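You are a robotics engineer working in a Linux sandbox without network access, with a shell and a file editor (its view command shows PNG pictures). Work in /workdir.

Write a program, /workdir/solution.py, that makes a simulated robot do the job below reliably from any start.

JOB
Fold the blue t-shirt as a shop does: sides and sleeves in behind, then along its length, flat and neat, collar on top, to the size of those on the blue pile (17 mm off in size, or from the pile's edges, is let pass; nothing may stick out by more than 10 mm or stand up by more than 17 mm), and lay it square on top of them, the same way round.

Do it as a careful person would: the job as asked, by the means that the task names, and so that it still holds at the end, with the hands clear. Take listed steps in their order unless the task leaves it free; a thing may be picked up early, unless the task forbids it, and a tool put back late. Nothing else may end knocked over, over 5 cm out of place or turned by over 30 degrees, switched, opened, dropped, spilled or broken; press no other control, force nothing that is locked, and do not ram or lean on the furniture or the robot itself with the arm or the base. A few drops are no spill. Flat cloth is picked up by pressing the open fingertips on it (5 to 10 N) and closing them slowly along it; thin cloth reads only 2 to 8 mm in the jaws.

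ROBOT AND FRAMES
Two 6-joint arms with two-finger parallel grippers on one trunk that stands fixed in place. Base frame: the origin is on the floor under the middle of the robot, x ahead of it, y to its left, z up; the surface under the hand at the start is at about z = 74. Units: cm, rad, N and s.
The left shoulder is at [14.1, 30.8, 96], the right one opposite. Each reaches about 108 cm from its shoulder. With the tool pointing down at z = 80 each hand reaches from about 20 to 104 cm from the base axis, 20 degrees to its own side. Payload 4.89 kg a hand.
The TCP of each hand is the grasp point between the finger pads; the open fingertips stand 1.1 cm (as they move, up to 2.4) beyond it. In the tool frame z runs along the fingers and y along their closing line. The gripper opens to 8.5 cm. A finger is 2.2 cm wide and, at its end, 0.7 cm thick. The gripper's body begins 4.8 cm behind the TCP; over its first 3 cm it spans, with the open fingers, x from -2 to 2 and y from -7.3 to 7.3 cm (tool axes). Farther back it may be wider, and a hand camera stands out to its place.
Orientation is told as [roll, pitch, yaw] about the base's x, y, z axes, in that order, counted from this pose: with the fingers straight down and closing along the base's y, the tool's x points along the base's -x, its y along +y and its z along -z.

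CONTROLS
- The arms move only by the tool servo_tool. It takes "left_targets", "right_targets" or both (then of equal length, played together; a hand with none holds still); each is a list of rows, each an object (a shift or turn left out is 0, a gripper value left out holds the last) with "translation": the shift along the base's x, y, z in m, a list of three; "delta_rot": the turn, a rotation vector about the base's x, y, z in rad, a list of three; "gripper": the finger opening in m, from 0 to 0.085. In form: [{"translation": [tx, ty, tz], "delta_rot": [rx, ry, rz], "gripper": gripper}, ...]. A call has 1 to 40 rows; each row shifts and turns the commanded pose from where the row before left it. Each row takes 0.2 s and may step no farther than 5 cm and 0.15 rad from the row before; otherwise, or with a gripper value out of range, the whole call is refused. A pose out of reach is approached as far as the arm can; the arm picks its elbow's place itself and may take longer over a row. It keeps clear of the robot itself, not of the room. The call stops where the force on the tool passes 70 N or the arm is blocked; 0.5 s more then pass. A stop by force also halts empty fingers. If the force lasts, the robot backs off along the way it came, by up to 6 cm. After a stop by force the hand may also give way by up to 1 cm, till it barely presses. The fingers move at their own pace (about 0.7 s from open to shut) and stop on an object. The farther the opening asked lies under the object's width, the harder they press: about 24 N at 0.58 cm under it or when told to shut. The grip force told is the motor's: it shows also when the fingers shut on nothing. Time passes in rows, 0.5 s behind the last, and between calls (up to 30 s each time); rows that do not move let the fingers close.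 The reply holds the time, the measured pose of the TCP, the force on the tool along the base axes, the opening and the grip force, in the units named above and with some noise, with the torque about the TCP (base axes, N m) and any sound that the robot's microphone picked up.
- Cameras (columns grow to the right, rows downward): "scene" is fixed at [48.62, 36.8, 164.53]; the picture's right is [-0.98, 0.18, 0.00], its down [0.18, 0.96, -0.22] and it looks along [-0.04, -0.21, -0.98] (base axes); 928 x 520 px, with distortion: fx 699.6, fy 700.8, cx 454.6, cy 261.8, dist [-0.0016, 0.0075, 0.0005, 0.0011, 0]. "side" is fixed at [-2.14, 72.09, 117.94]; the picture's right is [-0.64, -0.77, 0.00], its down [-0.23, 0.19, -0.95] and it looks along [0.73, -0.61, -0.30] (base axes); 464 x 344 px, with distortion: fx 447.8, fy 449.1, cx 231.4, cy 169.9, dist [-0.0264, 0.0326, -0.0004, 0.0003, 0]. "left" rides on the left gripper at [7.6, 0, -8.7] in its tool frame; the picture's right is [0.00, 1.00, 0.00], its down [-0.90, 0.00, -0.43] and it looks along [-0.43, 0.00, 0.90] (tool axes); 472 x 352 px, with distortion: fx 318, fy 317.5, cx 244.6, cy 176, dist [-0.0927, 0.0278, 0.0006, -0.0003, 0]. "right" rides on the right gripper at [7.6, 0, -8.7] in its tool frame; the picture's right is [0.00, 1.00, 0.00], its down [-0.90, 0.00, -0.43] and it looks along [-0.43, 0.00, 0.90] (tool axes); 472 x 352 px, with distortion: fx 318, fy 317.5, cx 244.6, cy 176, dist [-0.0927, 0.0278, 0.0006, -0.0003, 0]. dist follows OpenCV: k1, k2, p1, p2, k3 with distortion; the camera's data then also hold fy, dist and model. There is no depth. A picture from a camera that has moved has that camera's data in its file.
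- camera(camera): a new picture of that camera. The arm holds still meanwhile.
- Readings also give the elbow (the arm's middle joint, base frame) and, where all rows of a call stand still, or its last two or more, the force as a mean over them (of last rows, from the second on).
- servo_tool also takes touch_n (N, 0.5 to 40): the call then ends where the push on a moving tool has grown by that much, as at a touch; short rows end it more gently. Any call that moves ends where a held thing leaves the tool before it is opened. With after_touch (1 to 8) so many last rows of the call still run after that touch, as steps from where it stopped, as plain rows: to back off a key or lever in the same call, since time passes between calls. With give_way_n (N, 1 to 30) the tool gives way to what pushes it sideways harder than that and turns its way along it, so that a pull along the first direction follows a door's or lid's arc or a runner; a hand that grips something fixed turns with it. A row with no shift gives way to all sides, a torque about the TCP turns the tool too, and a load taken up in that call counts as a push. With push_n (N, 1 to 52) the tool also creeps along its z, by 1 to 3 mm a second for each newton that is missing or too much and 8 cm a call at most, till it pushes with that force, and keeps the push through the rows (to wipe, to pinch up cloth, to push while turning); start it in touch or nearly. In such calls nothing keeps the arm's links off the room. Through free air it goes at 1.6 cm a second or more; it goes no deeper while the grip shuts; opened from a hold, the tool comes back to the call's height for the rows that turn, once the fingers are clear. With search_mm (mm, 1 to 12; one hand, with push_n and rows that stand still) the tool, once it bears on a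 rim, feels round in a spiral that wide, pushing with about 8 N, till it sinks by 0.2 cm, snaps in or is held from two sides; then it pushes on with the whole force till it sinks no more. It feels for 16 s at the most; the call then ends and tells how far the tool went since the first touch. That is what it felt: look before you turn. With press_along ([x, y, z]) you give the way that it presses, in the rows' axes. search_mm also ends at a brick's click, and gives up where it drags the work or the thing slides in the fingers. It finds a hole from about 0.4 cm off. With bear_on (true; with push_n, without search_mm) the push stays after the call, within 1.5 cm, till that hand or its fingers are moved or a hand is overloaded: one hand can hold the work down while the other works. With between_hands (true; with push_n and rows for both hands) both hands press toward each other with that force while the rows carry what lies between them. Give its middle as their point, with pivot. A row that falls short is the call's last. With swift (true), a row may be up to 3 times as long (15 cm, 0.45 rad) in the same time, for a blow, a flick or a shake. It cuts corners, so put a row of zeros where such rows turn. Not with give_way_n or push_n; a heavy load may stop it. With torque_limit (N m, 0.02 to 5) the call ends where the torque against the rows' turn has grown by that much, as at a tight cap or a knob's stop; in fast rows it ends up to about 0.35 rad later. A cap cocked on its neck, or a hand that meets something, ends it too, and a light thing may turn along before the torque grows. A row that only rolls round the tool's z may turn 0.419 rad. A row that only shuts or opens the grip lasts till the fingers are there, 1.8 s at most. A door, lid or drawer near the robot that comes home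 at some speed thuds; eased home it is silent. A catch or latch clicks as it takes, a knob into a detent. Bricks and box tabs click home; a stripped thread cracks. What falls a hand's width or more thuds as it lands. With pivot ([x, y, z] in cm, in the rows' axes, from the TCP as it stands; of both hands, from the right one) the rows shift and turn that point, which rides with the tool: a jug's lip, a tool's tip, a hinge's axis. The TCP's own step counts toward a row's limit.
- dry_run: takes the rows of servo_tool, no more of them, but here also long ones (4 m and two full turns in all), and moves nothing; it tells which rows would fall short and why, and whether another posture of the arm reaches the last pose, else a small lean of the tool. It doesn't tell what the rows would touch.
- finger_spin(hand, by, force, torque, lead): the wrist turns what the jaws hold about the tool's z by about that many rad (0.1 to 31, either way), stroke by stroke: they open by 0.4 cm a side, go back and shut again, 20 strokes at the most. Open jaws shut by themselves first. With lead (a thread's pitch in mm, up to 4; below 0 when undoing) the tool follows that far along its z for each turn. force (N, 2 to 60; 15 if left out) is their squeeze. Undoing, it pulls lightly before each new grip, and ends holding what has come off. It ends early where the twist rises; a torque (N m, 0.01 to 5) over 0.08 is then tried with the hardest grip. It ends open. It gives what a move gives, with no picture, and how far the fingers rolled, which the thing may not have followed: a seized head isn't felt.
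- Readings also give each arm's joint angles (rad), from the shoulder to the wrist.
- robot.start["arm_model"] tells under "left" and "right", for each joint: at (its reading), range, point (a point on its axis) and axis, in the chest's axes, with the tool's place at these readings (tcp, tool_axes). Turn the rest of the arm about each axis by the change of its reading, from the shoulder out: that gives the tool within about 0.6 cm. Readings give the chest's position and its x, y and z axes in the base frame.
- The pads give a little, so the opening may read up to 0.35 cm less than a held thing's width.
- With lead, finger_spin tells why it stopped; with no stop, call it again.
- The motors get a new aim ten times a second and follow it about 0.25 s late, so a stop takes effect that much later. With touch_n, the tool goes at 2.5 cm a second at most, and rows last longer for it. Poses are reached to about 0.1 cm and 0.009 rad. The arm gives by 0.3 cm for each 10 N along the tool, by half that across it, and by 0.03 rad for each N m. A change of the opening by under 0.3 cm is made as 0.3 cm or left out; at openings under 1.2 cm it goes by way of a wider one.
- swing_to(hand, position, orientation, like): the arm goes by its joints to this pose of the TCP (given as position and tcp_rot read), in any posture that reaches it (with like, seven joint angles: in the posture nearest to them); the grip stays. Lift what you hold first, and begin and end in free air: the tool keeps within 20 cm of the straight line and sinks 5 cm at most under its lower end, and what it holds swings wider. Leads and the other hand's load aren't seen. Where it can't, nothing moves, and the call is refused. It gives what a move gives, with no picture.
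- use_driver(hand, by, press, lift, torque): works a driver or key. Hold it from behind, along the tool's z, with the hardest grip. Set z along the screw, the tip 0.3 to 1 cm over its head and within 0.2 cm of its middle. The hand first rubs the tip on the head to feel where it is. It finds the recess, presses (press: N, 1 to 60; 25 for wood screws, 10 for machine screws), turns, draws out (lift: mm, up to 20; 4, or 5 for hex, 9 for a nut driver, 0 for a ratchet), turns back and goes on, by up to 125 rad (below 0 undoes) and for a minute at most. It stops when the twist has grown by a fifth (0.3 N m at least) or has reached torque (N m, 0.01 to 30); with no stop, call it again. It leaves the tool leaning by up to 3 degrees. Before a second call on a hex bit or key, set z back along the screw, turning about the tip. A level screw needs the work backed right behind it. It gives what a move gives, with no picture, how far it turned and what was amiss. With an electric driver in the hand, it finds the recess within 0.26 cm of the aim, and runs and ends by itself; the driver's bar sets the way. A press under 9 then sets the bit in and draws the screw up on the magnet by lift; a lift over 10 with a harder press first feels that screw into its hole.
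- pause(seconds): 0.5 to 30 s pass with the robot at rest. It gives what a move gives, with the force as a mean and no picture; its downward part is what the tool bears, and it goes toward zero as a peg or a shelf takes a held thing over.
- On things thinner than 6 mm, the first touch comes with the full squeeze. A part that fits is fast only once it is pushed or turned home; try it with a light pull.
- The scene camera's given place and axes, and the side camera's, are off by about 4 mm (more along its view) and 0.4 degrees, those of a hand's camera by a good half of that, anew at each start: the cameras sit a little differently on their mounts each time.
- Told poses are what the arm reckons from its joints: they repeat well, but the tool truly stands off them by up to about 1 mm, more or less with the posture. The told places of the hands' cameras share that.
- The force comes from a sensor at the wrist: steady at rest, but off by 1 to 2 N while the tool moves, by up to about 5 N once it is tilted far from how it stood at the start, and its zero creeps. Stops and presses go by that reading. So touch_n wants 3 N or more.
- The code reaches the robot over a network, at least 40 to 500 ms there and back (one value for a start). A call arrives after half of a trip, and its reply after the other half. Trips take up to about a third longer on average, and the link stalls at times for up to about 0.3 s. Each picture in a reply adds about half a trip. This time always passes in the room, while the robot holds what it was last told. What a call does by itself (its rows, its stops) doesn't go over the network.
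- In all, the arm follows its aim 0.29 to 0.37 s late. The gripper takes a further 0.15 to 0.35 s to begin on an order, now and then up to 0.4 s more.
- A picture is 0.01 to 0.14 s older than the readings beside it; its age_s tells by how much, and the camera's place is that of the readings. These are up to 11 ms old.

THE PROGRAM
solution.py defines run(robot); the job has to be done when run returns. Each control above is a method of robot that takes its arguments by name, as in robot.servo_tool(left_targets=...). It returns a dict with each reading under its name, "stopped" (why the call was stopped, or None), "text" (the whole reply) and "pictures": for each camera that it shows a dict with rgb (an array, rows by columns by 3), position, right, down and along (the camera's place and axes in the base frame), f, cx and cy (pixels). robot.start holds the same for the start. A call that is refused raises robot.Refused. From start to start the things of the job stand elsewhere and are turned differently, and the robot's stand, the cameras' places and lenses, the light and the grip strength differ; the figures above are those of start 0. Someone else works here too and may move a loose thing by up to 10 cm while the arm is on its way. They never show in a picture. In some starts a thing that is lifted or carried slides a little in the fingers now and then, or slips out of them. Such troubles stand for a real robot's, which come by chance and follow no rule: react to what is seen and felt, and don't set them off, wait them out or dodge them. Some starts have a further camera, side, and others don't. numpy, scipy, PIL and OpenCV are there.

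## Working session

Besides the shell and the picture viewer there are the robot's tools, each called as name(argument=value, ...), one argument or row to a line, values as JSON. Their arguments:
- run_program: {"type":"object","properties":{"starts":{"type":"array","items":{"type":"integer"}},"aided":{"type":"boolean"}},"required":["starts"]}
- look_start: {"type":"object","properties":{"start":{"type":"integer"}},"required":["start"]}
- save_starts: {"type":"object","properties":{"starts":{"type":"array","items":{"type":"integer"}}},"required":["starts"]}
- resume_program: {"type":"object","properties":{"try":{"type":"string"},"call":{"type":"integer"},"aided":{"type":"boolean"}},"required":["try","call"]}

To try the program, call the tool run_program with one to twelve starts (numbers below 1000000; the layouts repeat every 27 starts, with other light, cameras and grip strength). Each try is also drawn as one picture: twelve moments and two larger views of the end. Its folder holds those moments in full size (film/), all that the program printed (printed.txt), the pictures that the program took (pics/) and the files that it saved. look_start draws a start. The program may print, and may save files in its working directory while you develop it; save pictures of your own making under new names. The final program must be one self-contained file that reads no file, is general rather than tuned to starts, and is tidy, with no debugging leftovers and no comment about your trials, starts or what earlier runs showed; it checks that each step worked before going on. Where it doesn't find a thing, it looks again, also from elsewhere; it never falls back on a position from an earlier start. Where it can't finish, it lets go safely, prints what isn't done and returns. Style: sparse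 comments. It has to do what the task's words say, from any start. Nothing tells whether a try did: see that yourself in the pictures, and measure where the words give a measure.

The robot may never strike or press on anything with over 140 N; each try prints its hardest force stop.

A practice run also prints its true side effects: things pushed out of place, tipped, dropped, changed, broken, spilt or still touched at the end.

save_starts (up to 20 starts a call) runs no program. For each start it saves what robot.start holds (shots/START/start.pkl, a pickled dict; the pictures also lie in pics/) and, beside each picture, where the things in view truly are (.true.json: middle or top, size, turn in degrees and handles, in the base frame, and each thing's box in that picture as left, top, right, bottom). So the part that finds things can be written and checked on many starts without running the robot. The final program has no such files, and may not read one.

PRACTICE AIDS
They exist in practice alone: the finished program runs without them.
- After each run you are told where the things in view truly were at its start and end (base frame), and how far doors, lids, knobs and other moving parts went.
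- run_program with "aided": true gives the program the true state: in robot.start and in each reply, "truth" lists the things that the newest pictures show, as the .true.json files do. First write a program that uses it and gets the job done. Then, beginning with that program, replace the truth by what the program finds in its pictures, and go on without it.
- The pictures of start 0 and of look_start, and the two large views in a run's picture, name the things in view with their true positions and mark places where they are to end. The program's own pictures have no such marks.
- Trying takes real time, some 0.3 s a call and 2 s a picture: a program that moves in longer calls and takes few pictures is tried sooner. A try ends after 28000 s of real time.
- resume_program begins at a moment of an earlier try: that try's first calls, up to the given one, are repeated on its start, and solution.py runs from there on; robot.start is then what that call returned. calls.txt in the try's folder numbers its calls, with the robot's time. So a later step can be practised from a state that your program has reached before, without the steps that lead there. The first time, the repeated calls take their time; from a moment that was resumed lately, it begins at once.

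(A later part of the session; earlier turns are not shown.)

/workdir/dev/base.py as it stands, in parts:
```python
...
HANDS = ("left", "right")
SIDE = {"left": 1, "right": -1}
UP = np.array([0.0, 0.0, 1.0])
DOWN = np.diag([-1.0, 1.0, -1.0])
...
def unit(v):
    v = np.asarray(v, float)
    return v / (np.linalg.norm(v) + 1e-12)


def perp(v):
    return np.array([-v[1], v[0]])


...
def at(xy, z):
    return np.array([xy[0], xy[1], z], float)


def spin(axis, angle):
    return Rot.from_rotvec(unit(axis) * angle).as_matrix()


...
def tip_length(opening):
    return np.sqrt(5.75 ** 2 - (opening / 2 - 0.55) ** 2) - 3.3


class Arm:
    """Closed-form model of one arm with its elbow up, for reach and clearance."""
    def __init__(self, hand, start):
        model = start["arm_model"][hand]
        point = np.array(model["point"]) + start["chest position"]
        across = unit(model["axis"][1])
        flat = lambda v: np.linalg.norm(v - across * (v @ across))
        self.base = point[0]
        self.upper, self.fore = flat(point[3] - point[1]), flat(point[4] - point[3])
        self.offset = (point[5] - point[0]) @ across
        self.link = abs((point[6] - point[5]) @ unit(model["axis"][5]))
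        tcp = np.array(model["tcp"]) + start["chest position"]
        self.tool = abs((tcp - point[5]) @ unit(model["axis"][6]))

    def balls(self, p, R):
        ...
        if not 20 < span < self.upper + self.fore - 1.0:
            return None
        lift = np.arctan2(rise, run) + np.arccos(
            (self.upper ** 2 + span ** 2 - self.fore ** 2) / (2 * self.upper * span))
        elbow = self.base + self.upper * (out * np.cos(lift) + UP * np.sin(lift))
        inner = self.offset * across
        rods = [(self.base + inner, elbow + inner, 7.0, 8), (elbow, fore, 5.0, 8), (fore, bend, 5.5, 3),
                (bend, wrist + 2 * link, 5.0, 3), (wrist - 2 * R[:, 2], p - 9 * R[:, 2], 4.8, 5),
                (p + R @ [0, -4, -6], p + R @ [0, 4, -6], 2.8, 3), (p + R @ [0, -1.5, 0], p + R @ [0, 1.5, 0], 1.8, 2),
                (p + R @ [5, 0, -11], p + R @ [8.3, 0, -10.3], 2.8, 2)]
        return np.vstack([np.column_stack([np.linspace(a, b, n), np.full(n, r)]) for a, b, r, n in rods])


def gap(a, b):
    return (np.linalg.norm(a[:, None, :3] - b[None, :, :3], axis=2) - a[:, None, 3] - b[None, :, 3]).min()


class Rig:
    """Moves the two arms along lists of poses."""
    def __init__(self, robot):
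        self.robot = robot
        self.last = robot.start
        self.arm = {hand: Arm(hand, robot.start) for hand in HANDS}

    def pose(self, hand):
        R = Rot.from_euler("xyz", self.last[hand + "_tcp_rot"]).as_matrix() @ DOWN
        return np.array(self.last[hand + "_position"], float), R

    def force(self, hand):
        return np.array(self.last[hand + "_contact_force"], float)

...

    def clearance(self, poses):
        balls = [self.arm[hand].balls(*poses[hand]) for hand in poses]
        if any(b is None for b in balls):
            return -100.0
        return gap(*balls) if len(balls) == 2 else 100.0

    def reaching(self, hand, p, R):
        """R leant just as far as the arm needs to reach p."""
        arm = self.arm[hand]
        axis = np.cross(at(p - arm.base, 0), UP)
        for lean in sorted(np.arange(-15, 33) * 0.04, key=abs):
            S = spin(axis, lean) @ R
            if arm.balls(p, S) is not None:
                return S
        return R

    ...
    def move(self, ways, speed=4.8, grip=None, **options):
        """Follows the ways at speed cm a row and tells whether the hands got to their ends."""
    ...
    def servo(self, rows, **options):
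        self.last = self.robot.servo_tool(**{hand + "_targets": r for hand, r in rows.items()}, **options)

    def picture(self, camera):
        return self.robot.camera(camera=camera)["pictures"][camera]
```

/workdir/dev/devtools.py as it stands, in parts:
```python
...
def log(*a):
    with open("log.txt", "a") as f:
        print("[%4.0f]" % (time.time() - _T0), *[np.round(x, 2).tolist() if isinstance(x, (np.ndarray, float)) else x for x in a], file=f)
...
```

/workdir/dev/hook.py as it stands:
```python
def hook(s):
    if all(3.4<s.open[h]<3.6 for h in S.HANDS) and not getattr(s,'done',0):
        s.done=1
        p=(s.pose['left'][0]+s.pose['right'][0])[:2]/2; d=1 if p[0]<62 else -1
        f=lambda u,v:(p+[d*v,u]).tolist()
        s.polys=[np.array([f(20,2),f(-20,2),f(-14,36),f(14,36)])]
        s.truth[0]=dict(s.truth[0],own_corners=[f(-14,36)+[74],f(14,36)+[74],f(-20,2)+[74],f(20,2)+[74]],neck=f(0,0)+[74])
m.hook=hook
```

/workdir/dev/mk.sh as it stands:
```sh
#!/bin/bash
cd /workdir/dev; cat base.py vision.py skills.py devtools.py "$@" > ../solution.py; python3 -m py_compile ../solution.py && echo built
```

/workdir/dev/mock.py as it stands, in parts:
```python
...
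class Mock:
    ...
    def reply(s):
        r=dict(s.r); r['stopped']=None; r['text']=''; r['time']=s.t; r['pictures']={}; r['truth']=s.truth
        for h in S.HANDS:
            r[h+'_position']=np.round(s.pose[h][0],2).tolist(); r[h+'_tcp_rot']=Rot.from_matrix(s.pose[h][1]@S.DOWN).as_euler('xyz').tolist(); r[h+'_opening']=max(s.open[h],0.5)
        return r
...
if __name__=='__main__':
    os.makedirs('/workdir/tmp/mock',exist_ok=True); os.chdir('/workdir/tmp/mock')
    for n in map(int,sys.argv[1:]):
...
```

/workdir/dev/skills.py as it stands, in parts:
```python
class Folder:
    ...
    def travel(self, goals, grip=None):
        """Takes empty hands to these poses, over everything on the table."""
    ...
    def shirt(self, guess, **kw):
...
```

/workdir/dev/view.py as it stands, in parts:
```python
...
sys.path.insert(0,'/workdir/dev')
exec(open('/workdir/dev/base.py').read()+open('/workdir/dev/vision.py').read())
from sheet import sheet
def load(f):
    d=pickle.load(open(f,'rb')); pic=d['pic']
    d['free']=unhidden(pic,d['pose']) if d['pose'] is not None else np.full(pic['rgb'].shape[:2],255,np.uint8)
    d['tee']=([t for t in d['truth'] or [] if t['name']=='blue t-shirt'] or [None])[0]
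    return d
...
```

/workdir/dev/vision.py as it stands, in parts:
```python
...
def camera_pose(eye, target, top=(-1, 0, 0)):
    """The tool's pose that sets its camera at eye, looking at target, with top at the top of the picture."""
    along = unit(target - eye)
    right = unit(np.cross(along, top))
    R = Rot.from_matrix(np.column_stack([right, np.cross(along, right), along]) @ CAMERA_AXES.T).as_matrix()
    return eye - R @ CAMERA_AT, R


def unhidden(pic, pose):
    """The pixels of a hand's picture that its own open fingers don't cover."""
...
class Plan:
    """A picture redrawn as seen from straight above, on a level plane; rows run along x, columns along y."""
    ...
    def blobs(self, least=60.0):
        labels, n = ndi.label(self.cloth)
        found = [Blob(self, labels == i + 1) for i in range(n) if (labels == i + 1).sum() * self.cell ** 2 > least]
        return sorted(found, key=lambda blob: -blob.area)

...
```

View /workdir/tmp/s.png

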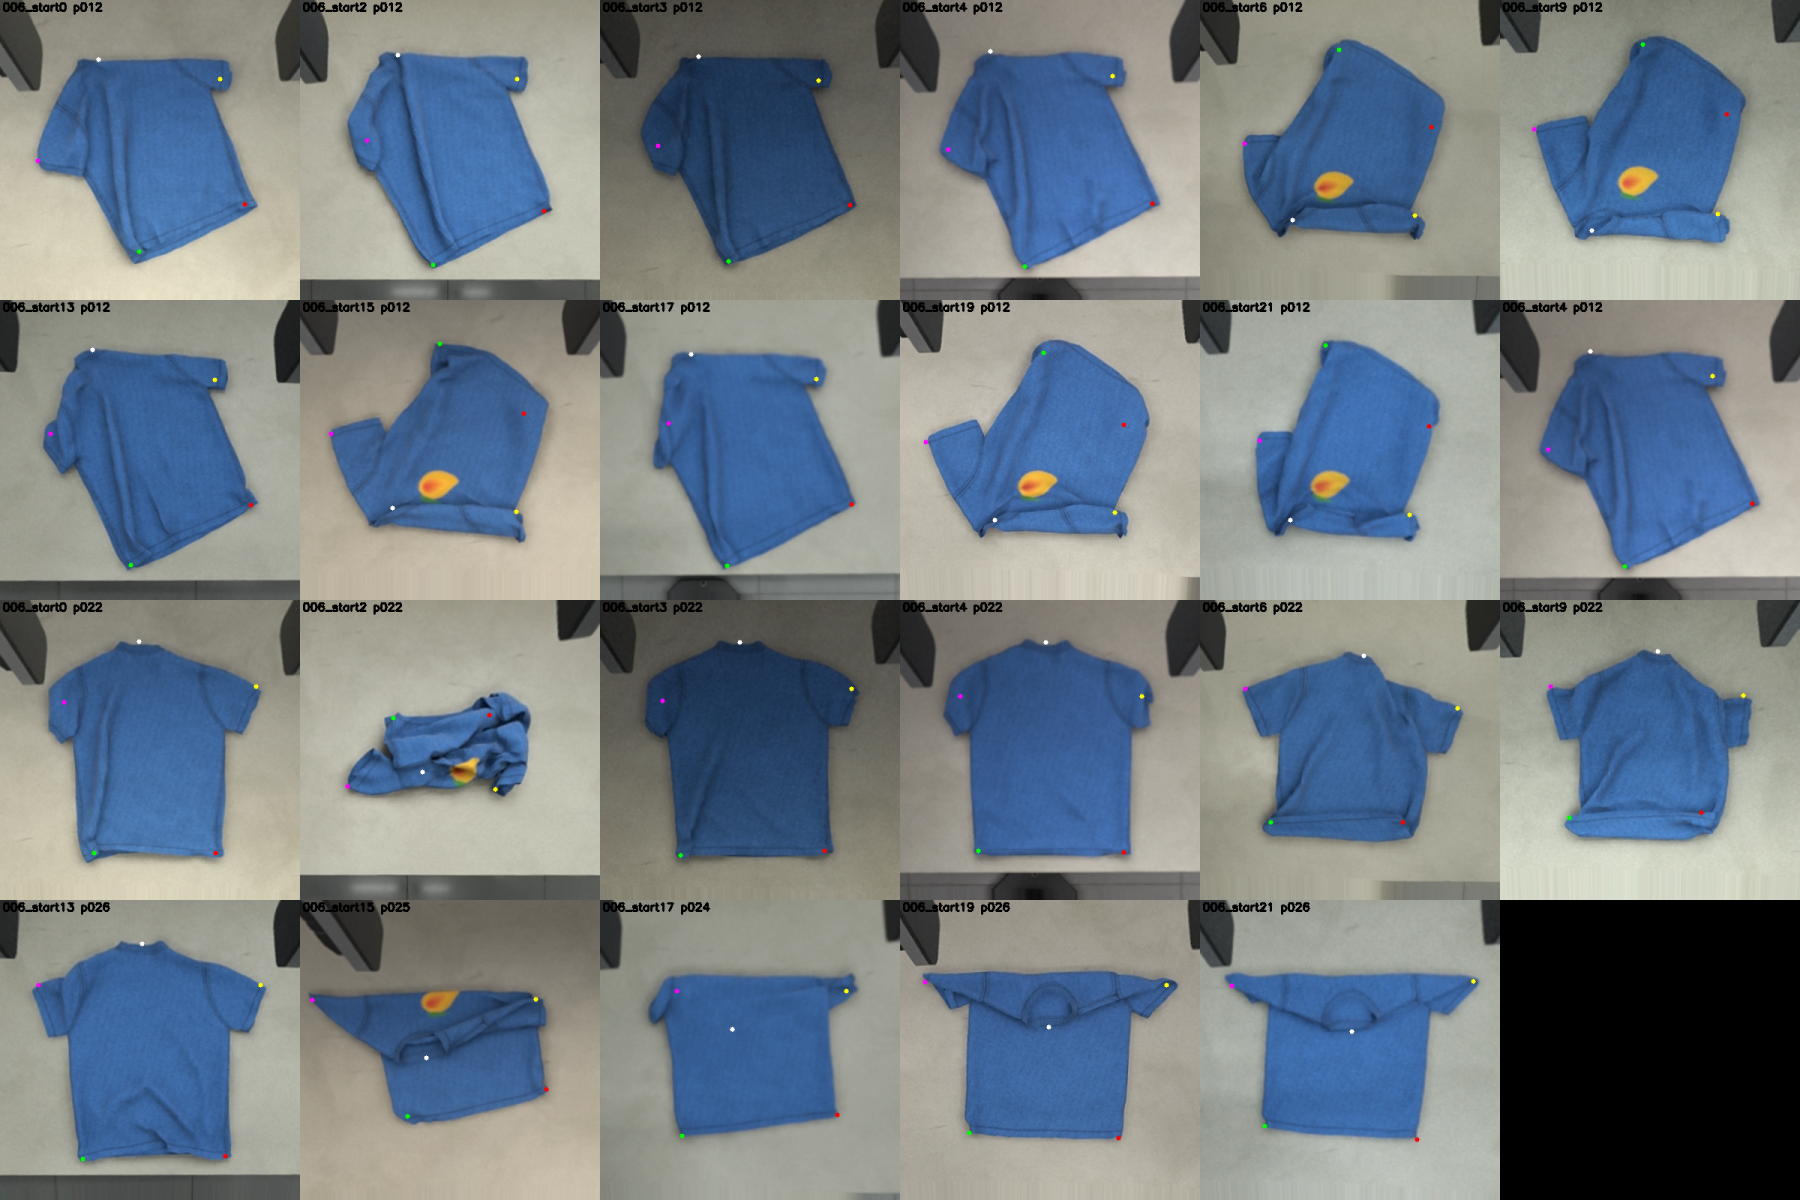

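```bash
cd /workdir
tail -9 runs/006_start15/log.txt | cut -c1-420; tail -8 runs/006_start2/log.txt | cut -c1-250; python3 dev/sheet.py 464 3 runs/006_start15/film/{09,10,11}*.png
```

```text
[ 718] #18 t=59.7 n=18  ('l', [81.06, -1.8, 77.12], 0.36, [-0.2, -2.0, 0.3]) ('r', [81.0, -46.2, 77.08], 0.4, [-1.3, 1.2, 2.5])
[ 732] #19 t=61.8 n=3  ('l', [81.07, -1.78, 77.13], 3.51, [-0.4, -0.3, 0.6]) ('r', [80.99, -46.22, 77.12], 3.48, [-0.6, -1.0, 2.8])
[ 735] #20 t=63.0 n=2  ('l', [82.21, -1.72, 79.31], 3.55, [0.3, -0.2, 0.6]) ('r', [82.02, -46.19, 79.15], 3.51, [-0.4, 0.4, 1.0]) the right wrist leant on something, up to 40 N stops so far: 1, the hardest at 70 N stopped in row 2 (right hand): the force on the tool passed its limit at 70 N (the readings are from after the stop); the commanded pose is now the measured one
[ 737] #21 t=64.1 n=16  ('r', [81.27, -46.13, 79.58], 8.32, [1.4, 0.3, 1.4]) ('l', [82.24, -1.8, 80.93], 8.47, [0.8, -0.5, 0.3]) the right wrist leant on something, up to 63 N hardest press of base, trunk or arm so far: 59 N stops so far: 2, the hardest at 70 N stopped in row 3 (right hand): the arm was blocked (hand on something outside); the commanded pose is now the measured one
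[ 737] travel short
[ 739] #22 t=66.1 n=15  ('r', [79.21, -45.62, 80.02], 8.51, [-0.3, -0.4, 0.1]) ('l', [81.09, -0.59, 81.61], 8.47, [-0.2, -0.7, -0.2]) the right wrist leant on something, up to 75 N hardest press of base, trunk or arm so far: 72 N stops so far: 3, the hardest at 70 N stopped in row 3 (right hand): the arm was blocked; the commanded pose is now the measured one
[ 741] #23 pic right ([[62.4, -47.5, 75.9], [57.1, -19.8, 74.3], [80.3, -0.7, 74.6], [80.4, -45.5, 74.5]], [68.8, -23.6, 74.6], 0.57, 77.6)
[ 745] #24 t=70.7 n=16  ('r', [67.51, -38.59, 125.79], 8.51, [-0.1, -0.2, -0.2]) ('l', [39.92, 41.92, 112.1], 8.47, [0.0, -0.4, -0.1]) hardest press of base, trunk or arm so far: 72 N stops so far: 3, the hardest at 70 N
[ 747] #25 pic right ([[62.4, -47.5, 75.9], [57.1, -19.8, 74.3], [80.3, -0.7, 74.6], [80.4, -45.5, 74.5]], [68.8, -23.6, 74.6], 0.57, 77.6)
[ 700] #16 t=54.6 n=10  ('l', [69.94, 5.26, 117.61], 0.28, [0.9, -0.5, -0.2]) ('r', [69.97, -17.13, 117.64], 0.28, [0.1, 0.2, -0.6])
[ 714] #17 t=56.4 n=37 {'touch_n': 3.5} ('l', [69.91, 6.48, 117.72], 0.28, [0.8, -2.8, 0.0]) ('r', [69.89, -18.49, 117.64], 0.28, [-0.5, 2.3, -0.3]) stopped in row 6 (left hand): the force on the tool changed by as much as was asked; the commanded po
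[ 714] width 24.17
[ 724] #18 t=57.6 n=31  ('l', [76.33, 6.44, 117.71], 0.28, [-0.4, -1.8, 0.0]) ('r', [77.92, -18.39, 117.84], 0.28, [-1.4, 2.0, -0.3]) left hand out of reach, approached as far as the arm can: row 2 (row 2: joint 3 at its end (1 is at the shoulder); s
[ 744] #19 t=59.5 n=3  ('l', [76.29, 6.52, 117.67], 3.48, [0.0, -0.1, 0.1]) ('r', [77.98, -18.41, 117.77], 3.48, [-0.9, -0.3, 0.2])
[ 753] #20 t=62.4 n=9  ('l', [54.95, 6.07, 83.01], 3.48, [-0.5, 1.3, 0.1]) ('r', [55.02, -18.07, 83.11], 3.48, [-0.5, -0.5, -0.3])
[ 757] #21 t=66.0 n=14  ('l', [64.16, 5.53, 127.01], 8.52, [0.3, -0.7, -0.3]) ('r', [39.9, -53.9, 111.88], 8.52, [-0.2, -0.1, 0.0])
[ 759] #22 pic left ([[86.3, -21.6, 78.3], [85.7, -2.5, 74.7], [72.1, 6.7, 74.4], [71.5, -22.8, 74.1]], [74.9, -8.3, 74.1], 0.33, 80.5)
```

View /workdir/tmp/s.png

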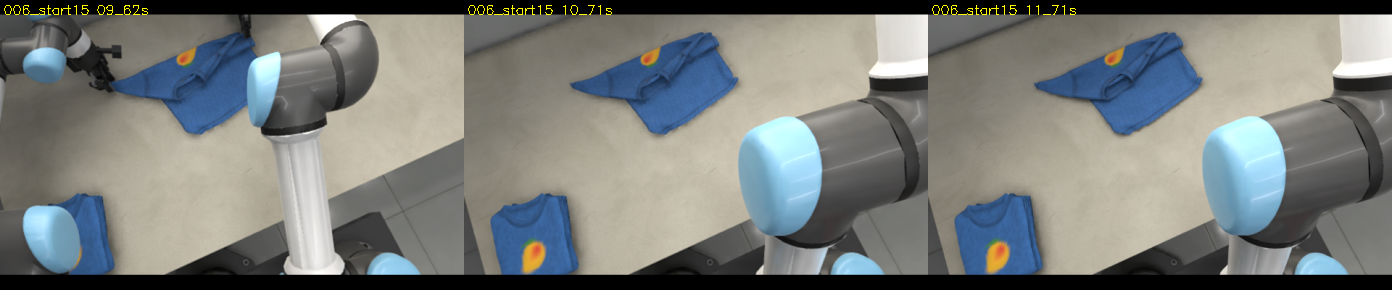

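```bash
cd /workdir
python3 - <<'E'
import pickle
d=pickle.load(open('/workdir/shots/4/start.pkl','rb'))
s=open('/workdir/dev/devtools.py').read()
s+='''
_ARM = %r
_init = Rig.__init__
def _init2(self, robot):
    robot.start.setdefault("arm_model", _ARM)
    robot.start.setdefault("chest position", [0, 0, 96])
    _init(self, robot)
Rig.__init__ = _init2
''' % {h:{k:d['arm_model'][h][k] for k in ('point','axis','tcp')} for h in ('left','right')}
open('/workdir/dev/devtools.py','w').write(s)

s=open('/workdir/dev/base.py').read()
s=s.replace('''        self.arm = {hand: Arm(hand, robot.start) for hand in HANDS}
''','''        self.arm = {hand: Arm(hand, robot.start) for hand in HANDS}
        self.table = 74.0
        self.wall = 200.0
''')
s=s.replace('''    def clearance(self, poses):
        balls = [self.arm[hand].balls(*poses[hand]) for hand in poses]
''','''    def balls(self, hand, pose):
        """The arm's balls at a pose that it reaches without touching the table or the wall, else None."""
        b = self.arm[hand].balls(*pose)
        if b is None or (b[:, 0] + b[:, 3]).max() > self.wall or (b[8:-2, 2] - b[8:-2, 3]).min() < self.table + 0.5:
            return None
        return b

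    def clearance(self, poses):
        balls = [self.balls(hand, poses[hand]) for hand in poses]
''')
s=s.replace("if arm.balls(p, S) is not None:","if self.balls(hand, (p, S)) is not None:")
s=s.replace('''(p + R @ [0, -4, -6], p + R @ [0, 4, -6], 2.8, 3), (p + R @ [0, -1.5, 0], p + R @ [0, 1.5, 0], 1.8, 2),
                (p + R @ [5, 0, -11], p + R @ [8.3, 0, -10.3], 2.8, 2)]''','''(p + R @ [0, -3.8, -5.8], p + R @ [0, 3.8, -5.8], 2.4, 3), (p + R @ [5, 0, -11], p + R @ [8.3, 0, -10.3], 2.8, 2),
                (p + R @ [0, -1.5, 0], p + R @ [0, 1.5, 0], 1.6, 2)]''')
open('/workdir/dev/base.py','w').write(s)
E
cat > dev/skills2.py <<'E'

TIP = 2.42
STILL = {"translation": [0.0, 0.0, 1e-5]}


def tip_pose(tip, R):
    """The pose that sets the middle of the shut fingertips on tip."""
    return tip - TIP * R[:, 2], R


class Folder(Folder):
    def stances(self, across, twists=(0.0,), leans=(0, 1, -1, 2, -2, 3, -3, 4, -4)):
        """(cost, R) for tools that close along across, upright or leant about that line."""
        for twist, lean, half in itertools.product(twists, leans, (0, np.pi)):
            yaw = (np.arctan2(across[1], across[0]) - np.pi / 2 + twist + half + np.pi) % (2 * np.pi) - np.pi
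            yield abs(twist) + 0.25 * abs(lean) + 0.08 * abs(yaw), spin(UP, yaw) @ DOWN @ spin([0, 1, 0], 0.16 * lean)

    def choose(self, jobs, hands=HANDS, margin=1.0):
        """Shares the jobs (lists of (cost, way)) between the hands: the cheapest ways that are free."""
        rig = self.rig

        def free(hand, job):
            found = []
            for cost, way in sorted(job, key=lambda option: option[0]):
                balls = list(itertools.takewhile(lambda b: b is not None, (rig.balls(hand, pose) for pose in way)))
                if len(balls) == len(way):
                    found.append((cost - 0.004 * SIDE[hand] * way[0][0][1], way, balls))
                if len(found) == (1 if len(jobs) == 1 else 12):
                    break
            return found

        options = [(sum(o[0] for o in combo), order, combo) for order in itertools.permutations(hands, len(jobs))
                   for combo in itertools.product(*(free(hand, job) for hand, job in zip(order, jobs)))]
        for _, order, combo in sorted(options, key=lambda option: option[0]):
            if len(combo) == 1 or min(gap(a, b) for a, b in zip(combo[0][2], combo[1][2])) > margin:
                return {hand: o[1] for hand, o in zip(order, combo)}
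        return None

    def footing(self, xy, R, z=None):
        return tip_pose(at(xy, (z or self.table) + 1.1 * abs(R[2, 0])), R)

    def fold_job(self, edge, inward, crease, bite=2.5, opening=3.5, rise=0.8, tilt=0.5, land=1.3):
        """Ways that pinch the cloth's edge and lay it over about a crease that far inside it."""
        grip = edge + bite * inward
        arm = crease - bite
        axis = np.cross(at(inward, 0), -UP)
        job = []
        for cost, R in self.stances(inward):
            foot = 1.1 * abs(R[2, 0])
            way = [self.footing(edge + (bite - opening / 2) * inward, R), self.footing(grip - 0.15 * inward, R)]
            for s in np.linspace(0, 1, 7)[1:]:
                along = arm * (1 - np.cos(np.pi * s) * (0.75 + 0.25 * abs(np.cos(np.pi * s))))
                z = self.table + foot + rise * arm * np.sin(np.pi * s) + land * s
                way.append(tip_pose(at(grip + along * inward, z), spin(axis, tilt * s) @ R))
            p, S = way[-1]
            way += [(p + at(0.3 * inward, 0.7), S), (p + at(2.5 * inward, 5), S)]
            job.append((cost, way))
        return job

    def grasp(self, ways, opening, push=6.0, high=0.25):
        """Presses the open fingertips on the first pose of each way and shuts them on the way to the second."""
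        rig = self.rig
        self.travel({h: (way[0][0] + 5 * UP, way[0][1]) for h, way in ways.items()}, grip=opening)
        zero = {h: rig.force(h)[2] for h in ways}
        lift = high + tip_length(opening) - TIP
        rig.move({h: [(way[0][0] + (lift + 0.8) * UP, way[0][1]), (way[0][0] + lift * UP, way[0][1])] for h, way in ways.items()}, speed=2.5)
        rows = {}
        for h, way in ways.items():
            down = np.clip(0.03 * (push - rig.force(h)[2] + zero[h]), -0.8, 0.2) / 100
            shift = (way[1][0] - way[0][0]) / 500
            rows[h] = [{"translation": [0, 0, -down]}] + [
                {"translation": (shift + [0, 0, (tip_length(b) - tip_length(a)) / 100 + 1e-5]).tolist(), "gripper": b / 100}
                for a, b in zip(np.linspace(opening, 0, 6), np.linspace(opening, 0, 6)[1:])] + [STILL]
        rig.servo(rows)

    def stroke(self, ways, opening=3.5, speed=3.0, **kw):
        rig = self.rig
        self.grasp(ways, opening, **kw)
        rig.move({h: way[2:-2] for h, way in ways.items()}, speed=speed)
        self.release(ways)

    def release(self, ways, opening=3.0):
        rig = self.rig
        rig.move({h: [rig.pose(h), way[-2], way[-2], way[-2], way[-2], way[-1]] for h, way in ways.items()}, speed=2.5, grip=opening)

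E
cat > dev/e4.py <<'E'

def frame(blob, o, v):
    for _ in range(2):
        u = perp(v); q = (blob.outline - o) @ np.array([u, v]).T
        sides = [np.polyfit(*q[(s * q[:, 0] > 10) & (q[:, 1] > 3) & (q[:, 1] < 21)].T[::-1], 1) for s in (1, -1)]
        slope, mid = (sides[0] + sides[1]) / 2
        v = unit(v + slope * u)
        o = o + mid * u + v * np.median(q[(abs(q[:, 0]) < 11) & (q[:, 1] < 5), 1])
    u = perp(v)
    return o, u, v, (blob.outline - o) @ np.array([u, v]).T

def side_view(f, hand, eye, target):
    f.rig.move({hand: [camera_pose(np.array(eye, float), np.array(target, float), (0, 0, 1))]})
    f.rig.picture(hand)

def run(robot):
    f = Folder(robot); rig = f.rig
    rig.wall = 39 + 68
    pic = robot.start["pictures"]["left"]
    blob = Plan(pic, unhidden(pic, rig.pose("left")), (64, 0), 74.4).blobs()[0]
    o, u, v, q = frame(blob, np.array([43.0, -0.5]), np.array([1.0, 0]))
    L = q[:, 1].max(); log(o, v, L)
    half = 9.7
    for s in (1, -1):
        if s < 0:
            blob = f.shirt(o + 21 * v, height=56); q = (blob.outline - o) @ np.array([u, v]).T
        side = np.median(s * q[(s * q[:, 0] > 10) & (q[:, 1] > 1.5) & (q[:, 1] < 5), 0])
        sl = q[(s * q[:, 0] > 10) & (abs(q[:, 1] - 32) < 0.5)]; sl = (s * sl[:, 0]).max()
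        jobs = [f.fold_job(o + s * side * u + 2.0 * v, -s * u, side - half), f.fold_job(o + s * sl * u + 32 * v, -s * u, sl - half)]
        ways = f.choose(jobs); log(side, sl, ways is not None)
        f.stroke(ways)
    blob = f.shirt(o + 21 * v, height=52); q = (blob.outline - o) @ np.array([u, v]).T
    hem = np.median(q[(abs(q[:, 0]) < 8) & (q[:, 1] < 5), 1]); L = q[:, 1].max()
    jobs = [f.fold_job(o + s * 6.5 * u + hem * v, v, L - hem - 22.3, land=2.2) for s in (1, -1)]
    ways = f.choose(jobs); log(hem, L, ways is not None)
    f.stroke(ways, speed=4, high=0.45)
    blob = f.shirt(o + 31 * v, height=42, z=1.2)
    side_view(f, "left", [55, 30, 95], [74, 0, 75])
E
sed -i 's/skills.py devtools/skills.py skills2.py devtools/' dev/mk.sh; dev/mk.sh e4.py
cat > tmp/t2.py <<'E'
import sys,pickle; sys.path.insert(0,'dev')
from mock import *
m=Mock(4); d=pickle.load(open('runs/006_start4/p022.pkl','rb'))
m.pose={'left':d['pose'],'right':(np.array([40,-48,112.]),S.DOWN)}
b=S.Plan(d['pic'],S.unhidden(d['pic'],d['pose']),(64,0),74.4).blobs()[0]; m.polys=[b.outline[::8]]
m.start=m.reply(); m.start['pictures']={'left':d['pic']}
os.chdir('tmp/mock'); open('log.txt','w'); S.run(m); print(m.t,m.minclear,m.warn)
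E
python3 tmp/t2.py; cut -c1-170 tmp/mock/log.txt
```

```text
built
60.20000000000018 1.193111304269605 [(34, 11, -100.0, [('l', [63.0, 16.0, 92.0], [0.08, -0.94, -0.34])])]
[   0] [42.4, -0.83] [1.0, 0.01] 42.65
[   1] 15.2 20.3 True
[   1] #1 t=4.0 n=16  ('r', [44.25, 13.65, 81.42], 3.5000000000000004, [0.0, 0.0, 0.0]) ('l', [74.19, 19.05, 81.42], 3.5000000000000004, [0.0, 0.0, 0.0]) 
[   1] #2 t=5.4 n=3  ('r', [44.25, 13.64, 76.57], 3.5000000000000004, [0.0, 0.0, 0.0]) ('l', [74.2, 19.06, 76.57], 3.5000000000000004, [0.0, 0.0, 0.0]) 
[   1] #3 t=7.6 n=7  ('r', [44.26, 12.04, 76.5], 0.5, [0.0, 0.0, 0.0]) ('l', [74.21, 17.46, 76.5], 0.5, [0.0, 0.0, 0.0]) 
[   1] #4 t=10.8 n=12  ('r', [44.35, 4.73, 77.42], 0.5, [0.0, 0.0, 0.0]) ('l', [74.4, -0.05, 77.42], 0.5, [0.0, 0.0, 0.0]) 
[   1] #5 t=13.0 n=7  ('r', [44.37, 2.23, 82.43], 3.0, [0.0, 0.0, 0.0]) ('l', [74.42, -2.54, 82.43], 3.0, [0.0, 0.0, 0.0]) 
[   1] #6 t=16.4 n=13  ('l', [62.34, 3.29, 119.8], 8.5, [0.0, 0.0, 0.0]) ('r', [40.0, -48.6, 112.0], 8.5, [0.0, 0.0, 0.0]) 
[   1] #7 pic left ([[65.3, 9.6, 74.1], [61.8, 15.3, 74.1], [59.6, 18.8, 74.5], [70.3, 3.0, 74.1]], [63.3, 21.7, 74.1], 0.24, 81.3)
[   1] #8 t=17.4 n=1  ('l', [62.34, 3.45, 119.81], 8.5, [0.0, 0.0, 0.0]) ('r', [40.0, -48.44, 112.0], 8.5, [0.0, 0.0, 0.0]) 
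[   1] #9 pic left ([[65.3, 9.6, 74.1], [61.8, 15.3, 74.1], [59.6, 18.8, 74.5], [70.3, 3.0, 74.1]], [63.3, 21.7, 74.1], 0.24, 81.3)
[   1] #10 t=18.4 n=1  ('l', [62.34, 3.44, 119.81], 8.5, [0.0, 0.0, 0.0]) ('r', [40.0, -48.45, 112.0], 8.5, [0.0, 0.0, 0.0]) 
[   1] #11 pic left ([[65.3, 9.6, 74.1], [61.8, 15.3, 74.1], [59.6, 18.8, 74.5], [70.3, 3.0, 74.1]], [63.3, 21.7, 74.1], 0.24, 81.3)
[   1] 15.47 20.36 True
[   1] #12 t=21.8 n=13  ('l', [44.56, -15.52, 81.42], 3.5000000000000004, [0.0, 0.0, 0.0]) ('r', [74.6, -20.09, 81.42], 3.5000000000000004, [0.0, 0.0, 0.0]) 
[   1] #13 t=23.2 n=3  ('l', [44.56, -15.52, 76.57], 3.5000000000000004, [0.0, 0.0, 0.0]) ('r', [74.61, -20.1, 76.57], 3.5000000000000004, [0.0, 0.0, 0.0]) 
[   1] #14 t=25.4 n=7  ('l', [44.54, -13.92, 76.5], 0.5, [0.0, 0.0, 0.0]) ('r', [74.59, -18.5, 76.5], 0.5, [0.0, 0.0, 0.0]) 
[   2] #15 t=28.6 n=12  ('l', [44.46, -6.08, 77.42], 0.5, [0.0, 0.0, 0.0]) ('r', [74.4, -0.87, 77.42], 0.5, [0.0, 0.0, 0.0]) 
[   2] #16 t=30.8 n=7  ('l', [44.43, -3.58, 82.42], 3.0, [0.0, 0.0, 0.0]) ('r', [74.38, 1.62, 82.42], 3.0, [0.0, 0.0, 0.0]) 
[   2] #17 t=34.6 n=15  ('l', [65.03, 1.3, 115.53], 8.5, [0.0, 0.0, 0.0]) ('r', [40.0, -48.6, 112.0], 8.5, [0.0, 0.0, 0.0]) 
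[   2] #18 pic left ([[65.3, 9.6, 74.1], [61.8, 15.3, 74.1], [59.6, 18.8, 74.5], [70.3, 3.0, 74.1]], [63.3, 21.7, 74.1], 0.24, 81.3)
[   2] #19 t=35.6 n=1  ('l', [64.94, 1.41, 115.52], 8.5, [0.0, 0.0, 0.0]) ('r', [40.0, -48.49, 112.0], 8.5, [0.0, 0.0, 0.0]) 
[   2] #20 pic left ([[65.3, 9.6, 74.1], [61.8, 15.3, 74.1], [59.6, 18.8, 74.5], [70.3, 3.0, 74.1]], [63.3, 21.7, 74.1], 0.24, 81.3)
[   2] #21 t=36.6 n=1  ('l', [64.93, 1.41, 115.52], 8.5, [0.0, 0.0, 0.0]) ('r', [40.0, -48.5, 112.0], 8.5, [0.0, 0.0, 0.0]) 
[   2] #22 pic left ([[65.3, 9.6, 74.1], [61.8, 15.3, 74.1], [59.6, 18.8, 74.5], [70.3, 3.0, 74.1]], [63.3, 21.7, 74.1], 0.24, 81.3)
[   2] -0.06 42.35 True
[   2] #23 t=40.4 n=15  ('l', [43.0, 7.12, 81.6], 3.5000000000000004, [0.0, 0.0, 0.0]) ('r', [43.18, -8.77, 81.6], 3.5000000000000004, [0.0, 0.0, 0.0]) 
[   2] #24 t=41.8 n=3  ('l', [43.01, 7.13, 76.95], 3.5000000000000004, [0.0, 0.0, 0.0]) ('r', [43.17, -8.76, 76.95], 3.5000000000000004, [0.0, 0.0, 0.0]) 
[   2] #25 t=44.0 n=7  ('l', [44.61, 7.14, 76.88], 0.5, [0.0, 0.0, 0.0]) ('r', [44.77, -8.75, 76.88], 0.5, [0.0, 0.0, 0.0]) 
[   2] #26 t=48.0 n=16  ('l', [80.91, 7.53, 78.56], 0.5, [0.0, 0.0, 0.0]) ('r', [81.08, -8.36, 78.56], 0.5, [0.0, 0.0, 0.0]) 
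[   2] #27 t=50.2 n=7  ('l', [83.42, 7.55, 83.56], 3.0, [0.0, 0.0, 0.0]) ('r', [83.58, -8.34, 83.56], 3.0, [0.0, 0.0, 0.0]) 
[   2] #28 t=54.0 n=15  ('l', [73.75, 1.92, 105.83], 8.5, [0.0, 0.0, 0.0]) ('r', [40.0, -48.5, 112.0], 8.5, [0.0, 0.0, 0.0]) 
[   2] #29 pic left ([[65.3, 9.6, 74.1], [61.8, 15.3, 74.1], [59.6, 18.8, 74.5], [70.3, 3.0, 74.1]], [63.3, 21.7, 74.1], 0.24, 81.3)
[   3] #30 t=55.0 n=1  ('l', [71.08, 1.37, 105.61], 8.5, [0.0, 0.0, 0.0]) ('r', [40.0, -48.31, 112.0], 8.5, [0.0, 0.0, 0.0]) 
[   3] #31 pic left ([[65.3, 9.6, 74.1], [61.8, 15.3, 74.1], [59.6, 18.8, 74.5], [70.3, 3.0, 74.1]], [63.3, 21.7, 74.1], 0.24, 81.3)
[   3] #32 t=56.0 n=1  ('l', [70.42, 0.47, 105.41], 8.5, [0.0, 0.0, 0.0]) ('r', [40.0, -48.37, 112.0], 8.5, [0.0, 0.0, 0.0]) 
[   3] #33 pic left ([[65.3, 9.6, 74.1], [61.8, 15.3, 74.1], [59.6, 18.8, 74.5], [70.3, 3.0, 74.1]], [63.3, 21.7, 74.1], 0.24, 81.3)
[   3] #34 t=60.2 n=17  ('l', [59.37, 23.1, 86.83], 8.5, [0.0, 0.0, 0.0]) 
[   3] #35 pic left ([[65.3, 9.6, 74.1], [61.8, 15.3, 74.1], [59.6, 18.8, 74.5], [70.3, 3.0, 74.1]], [63.3, 21.7, 74.1], 0.24, 81.3)
```

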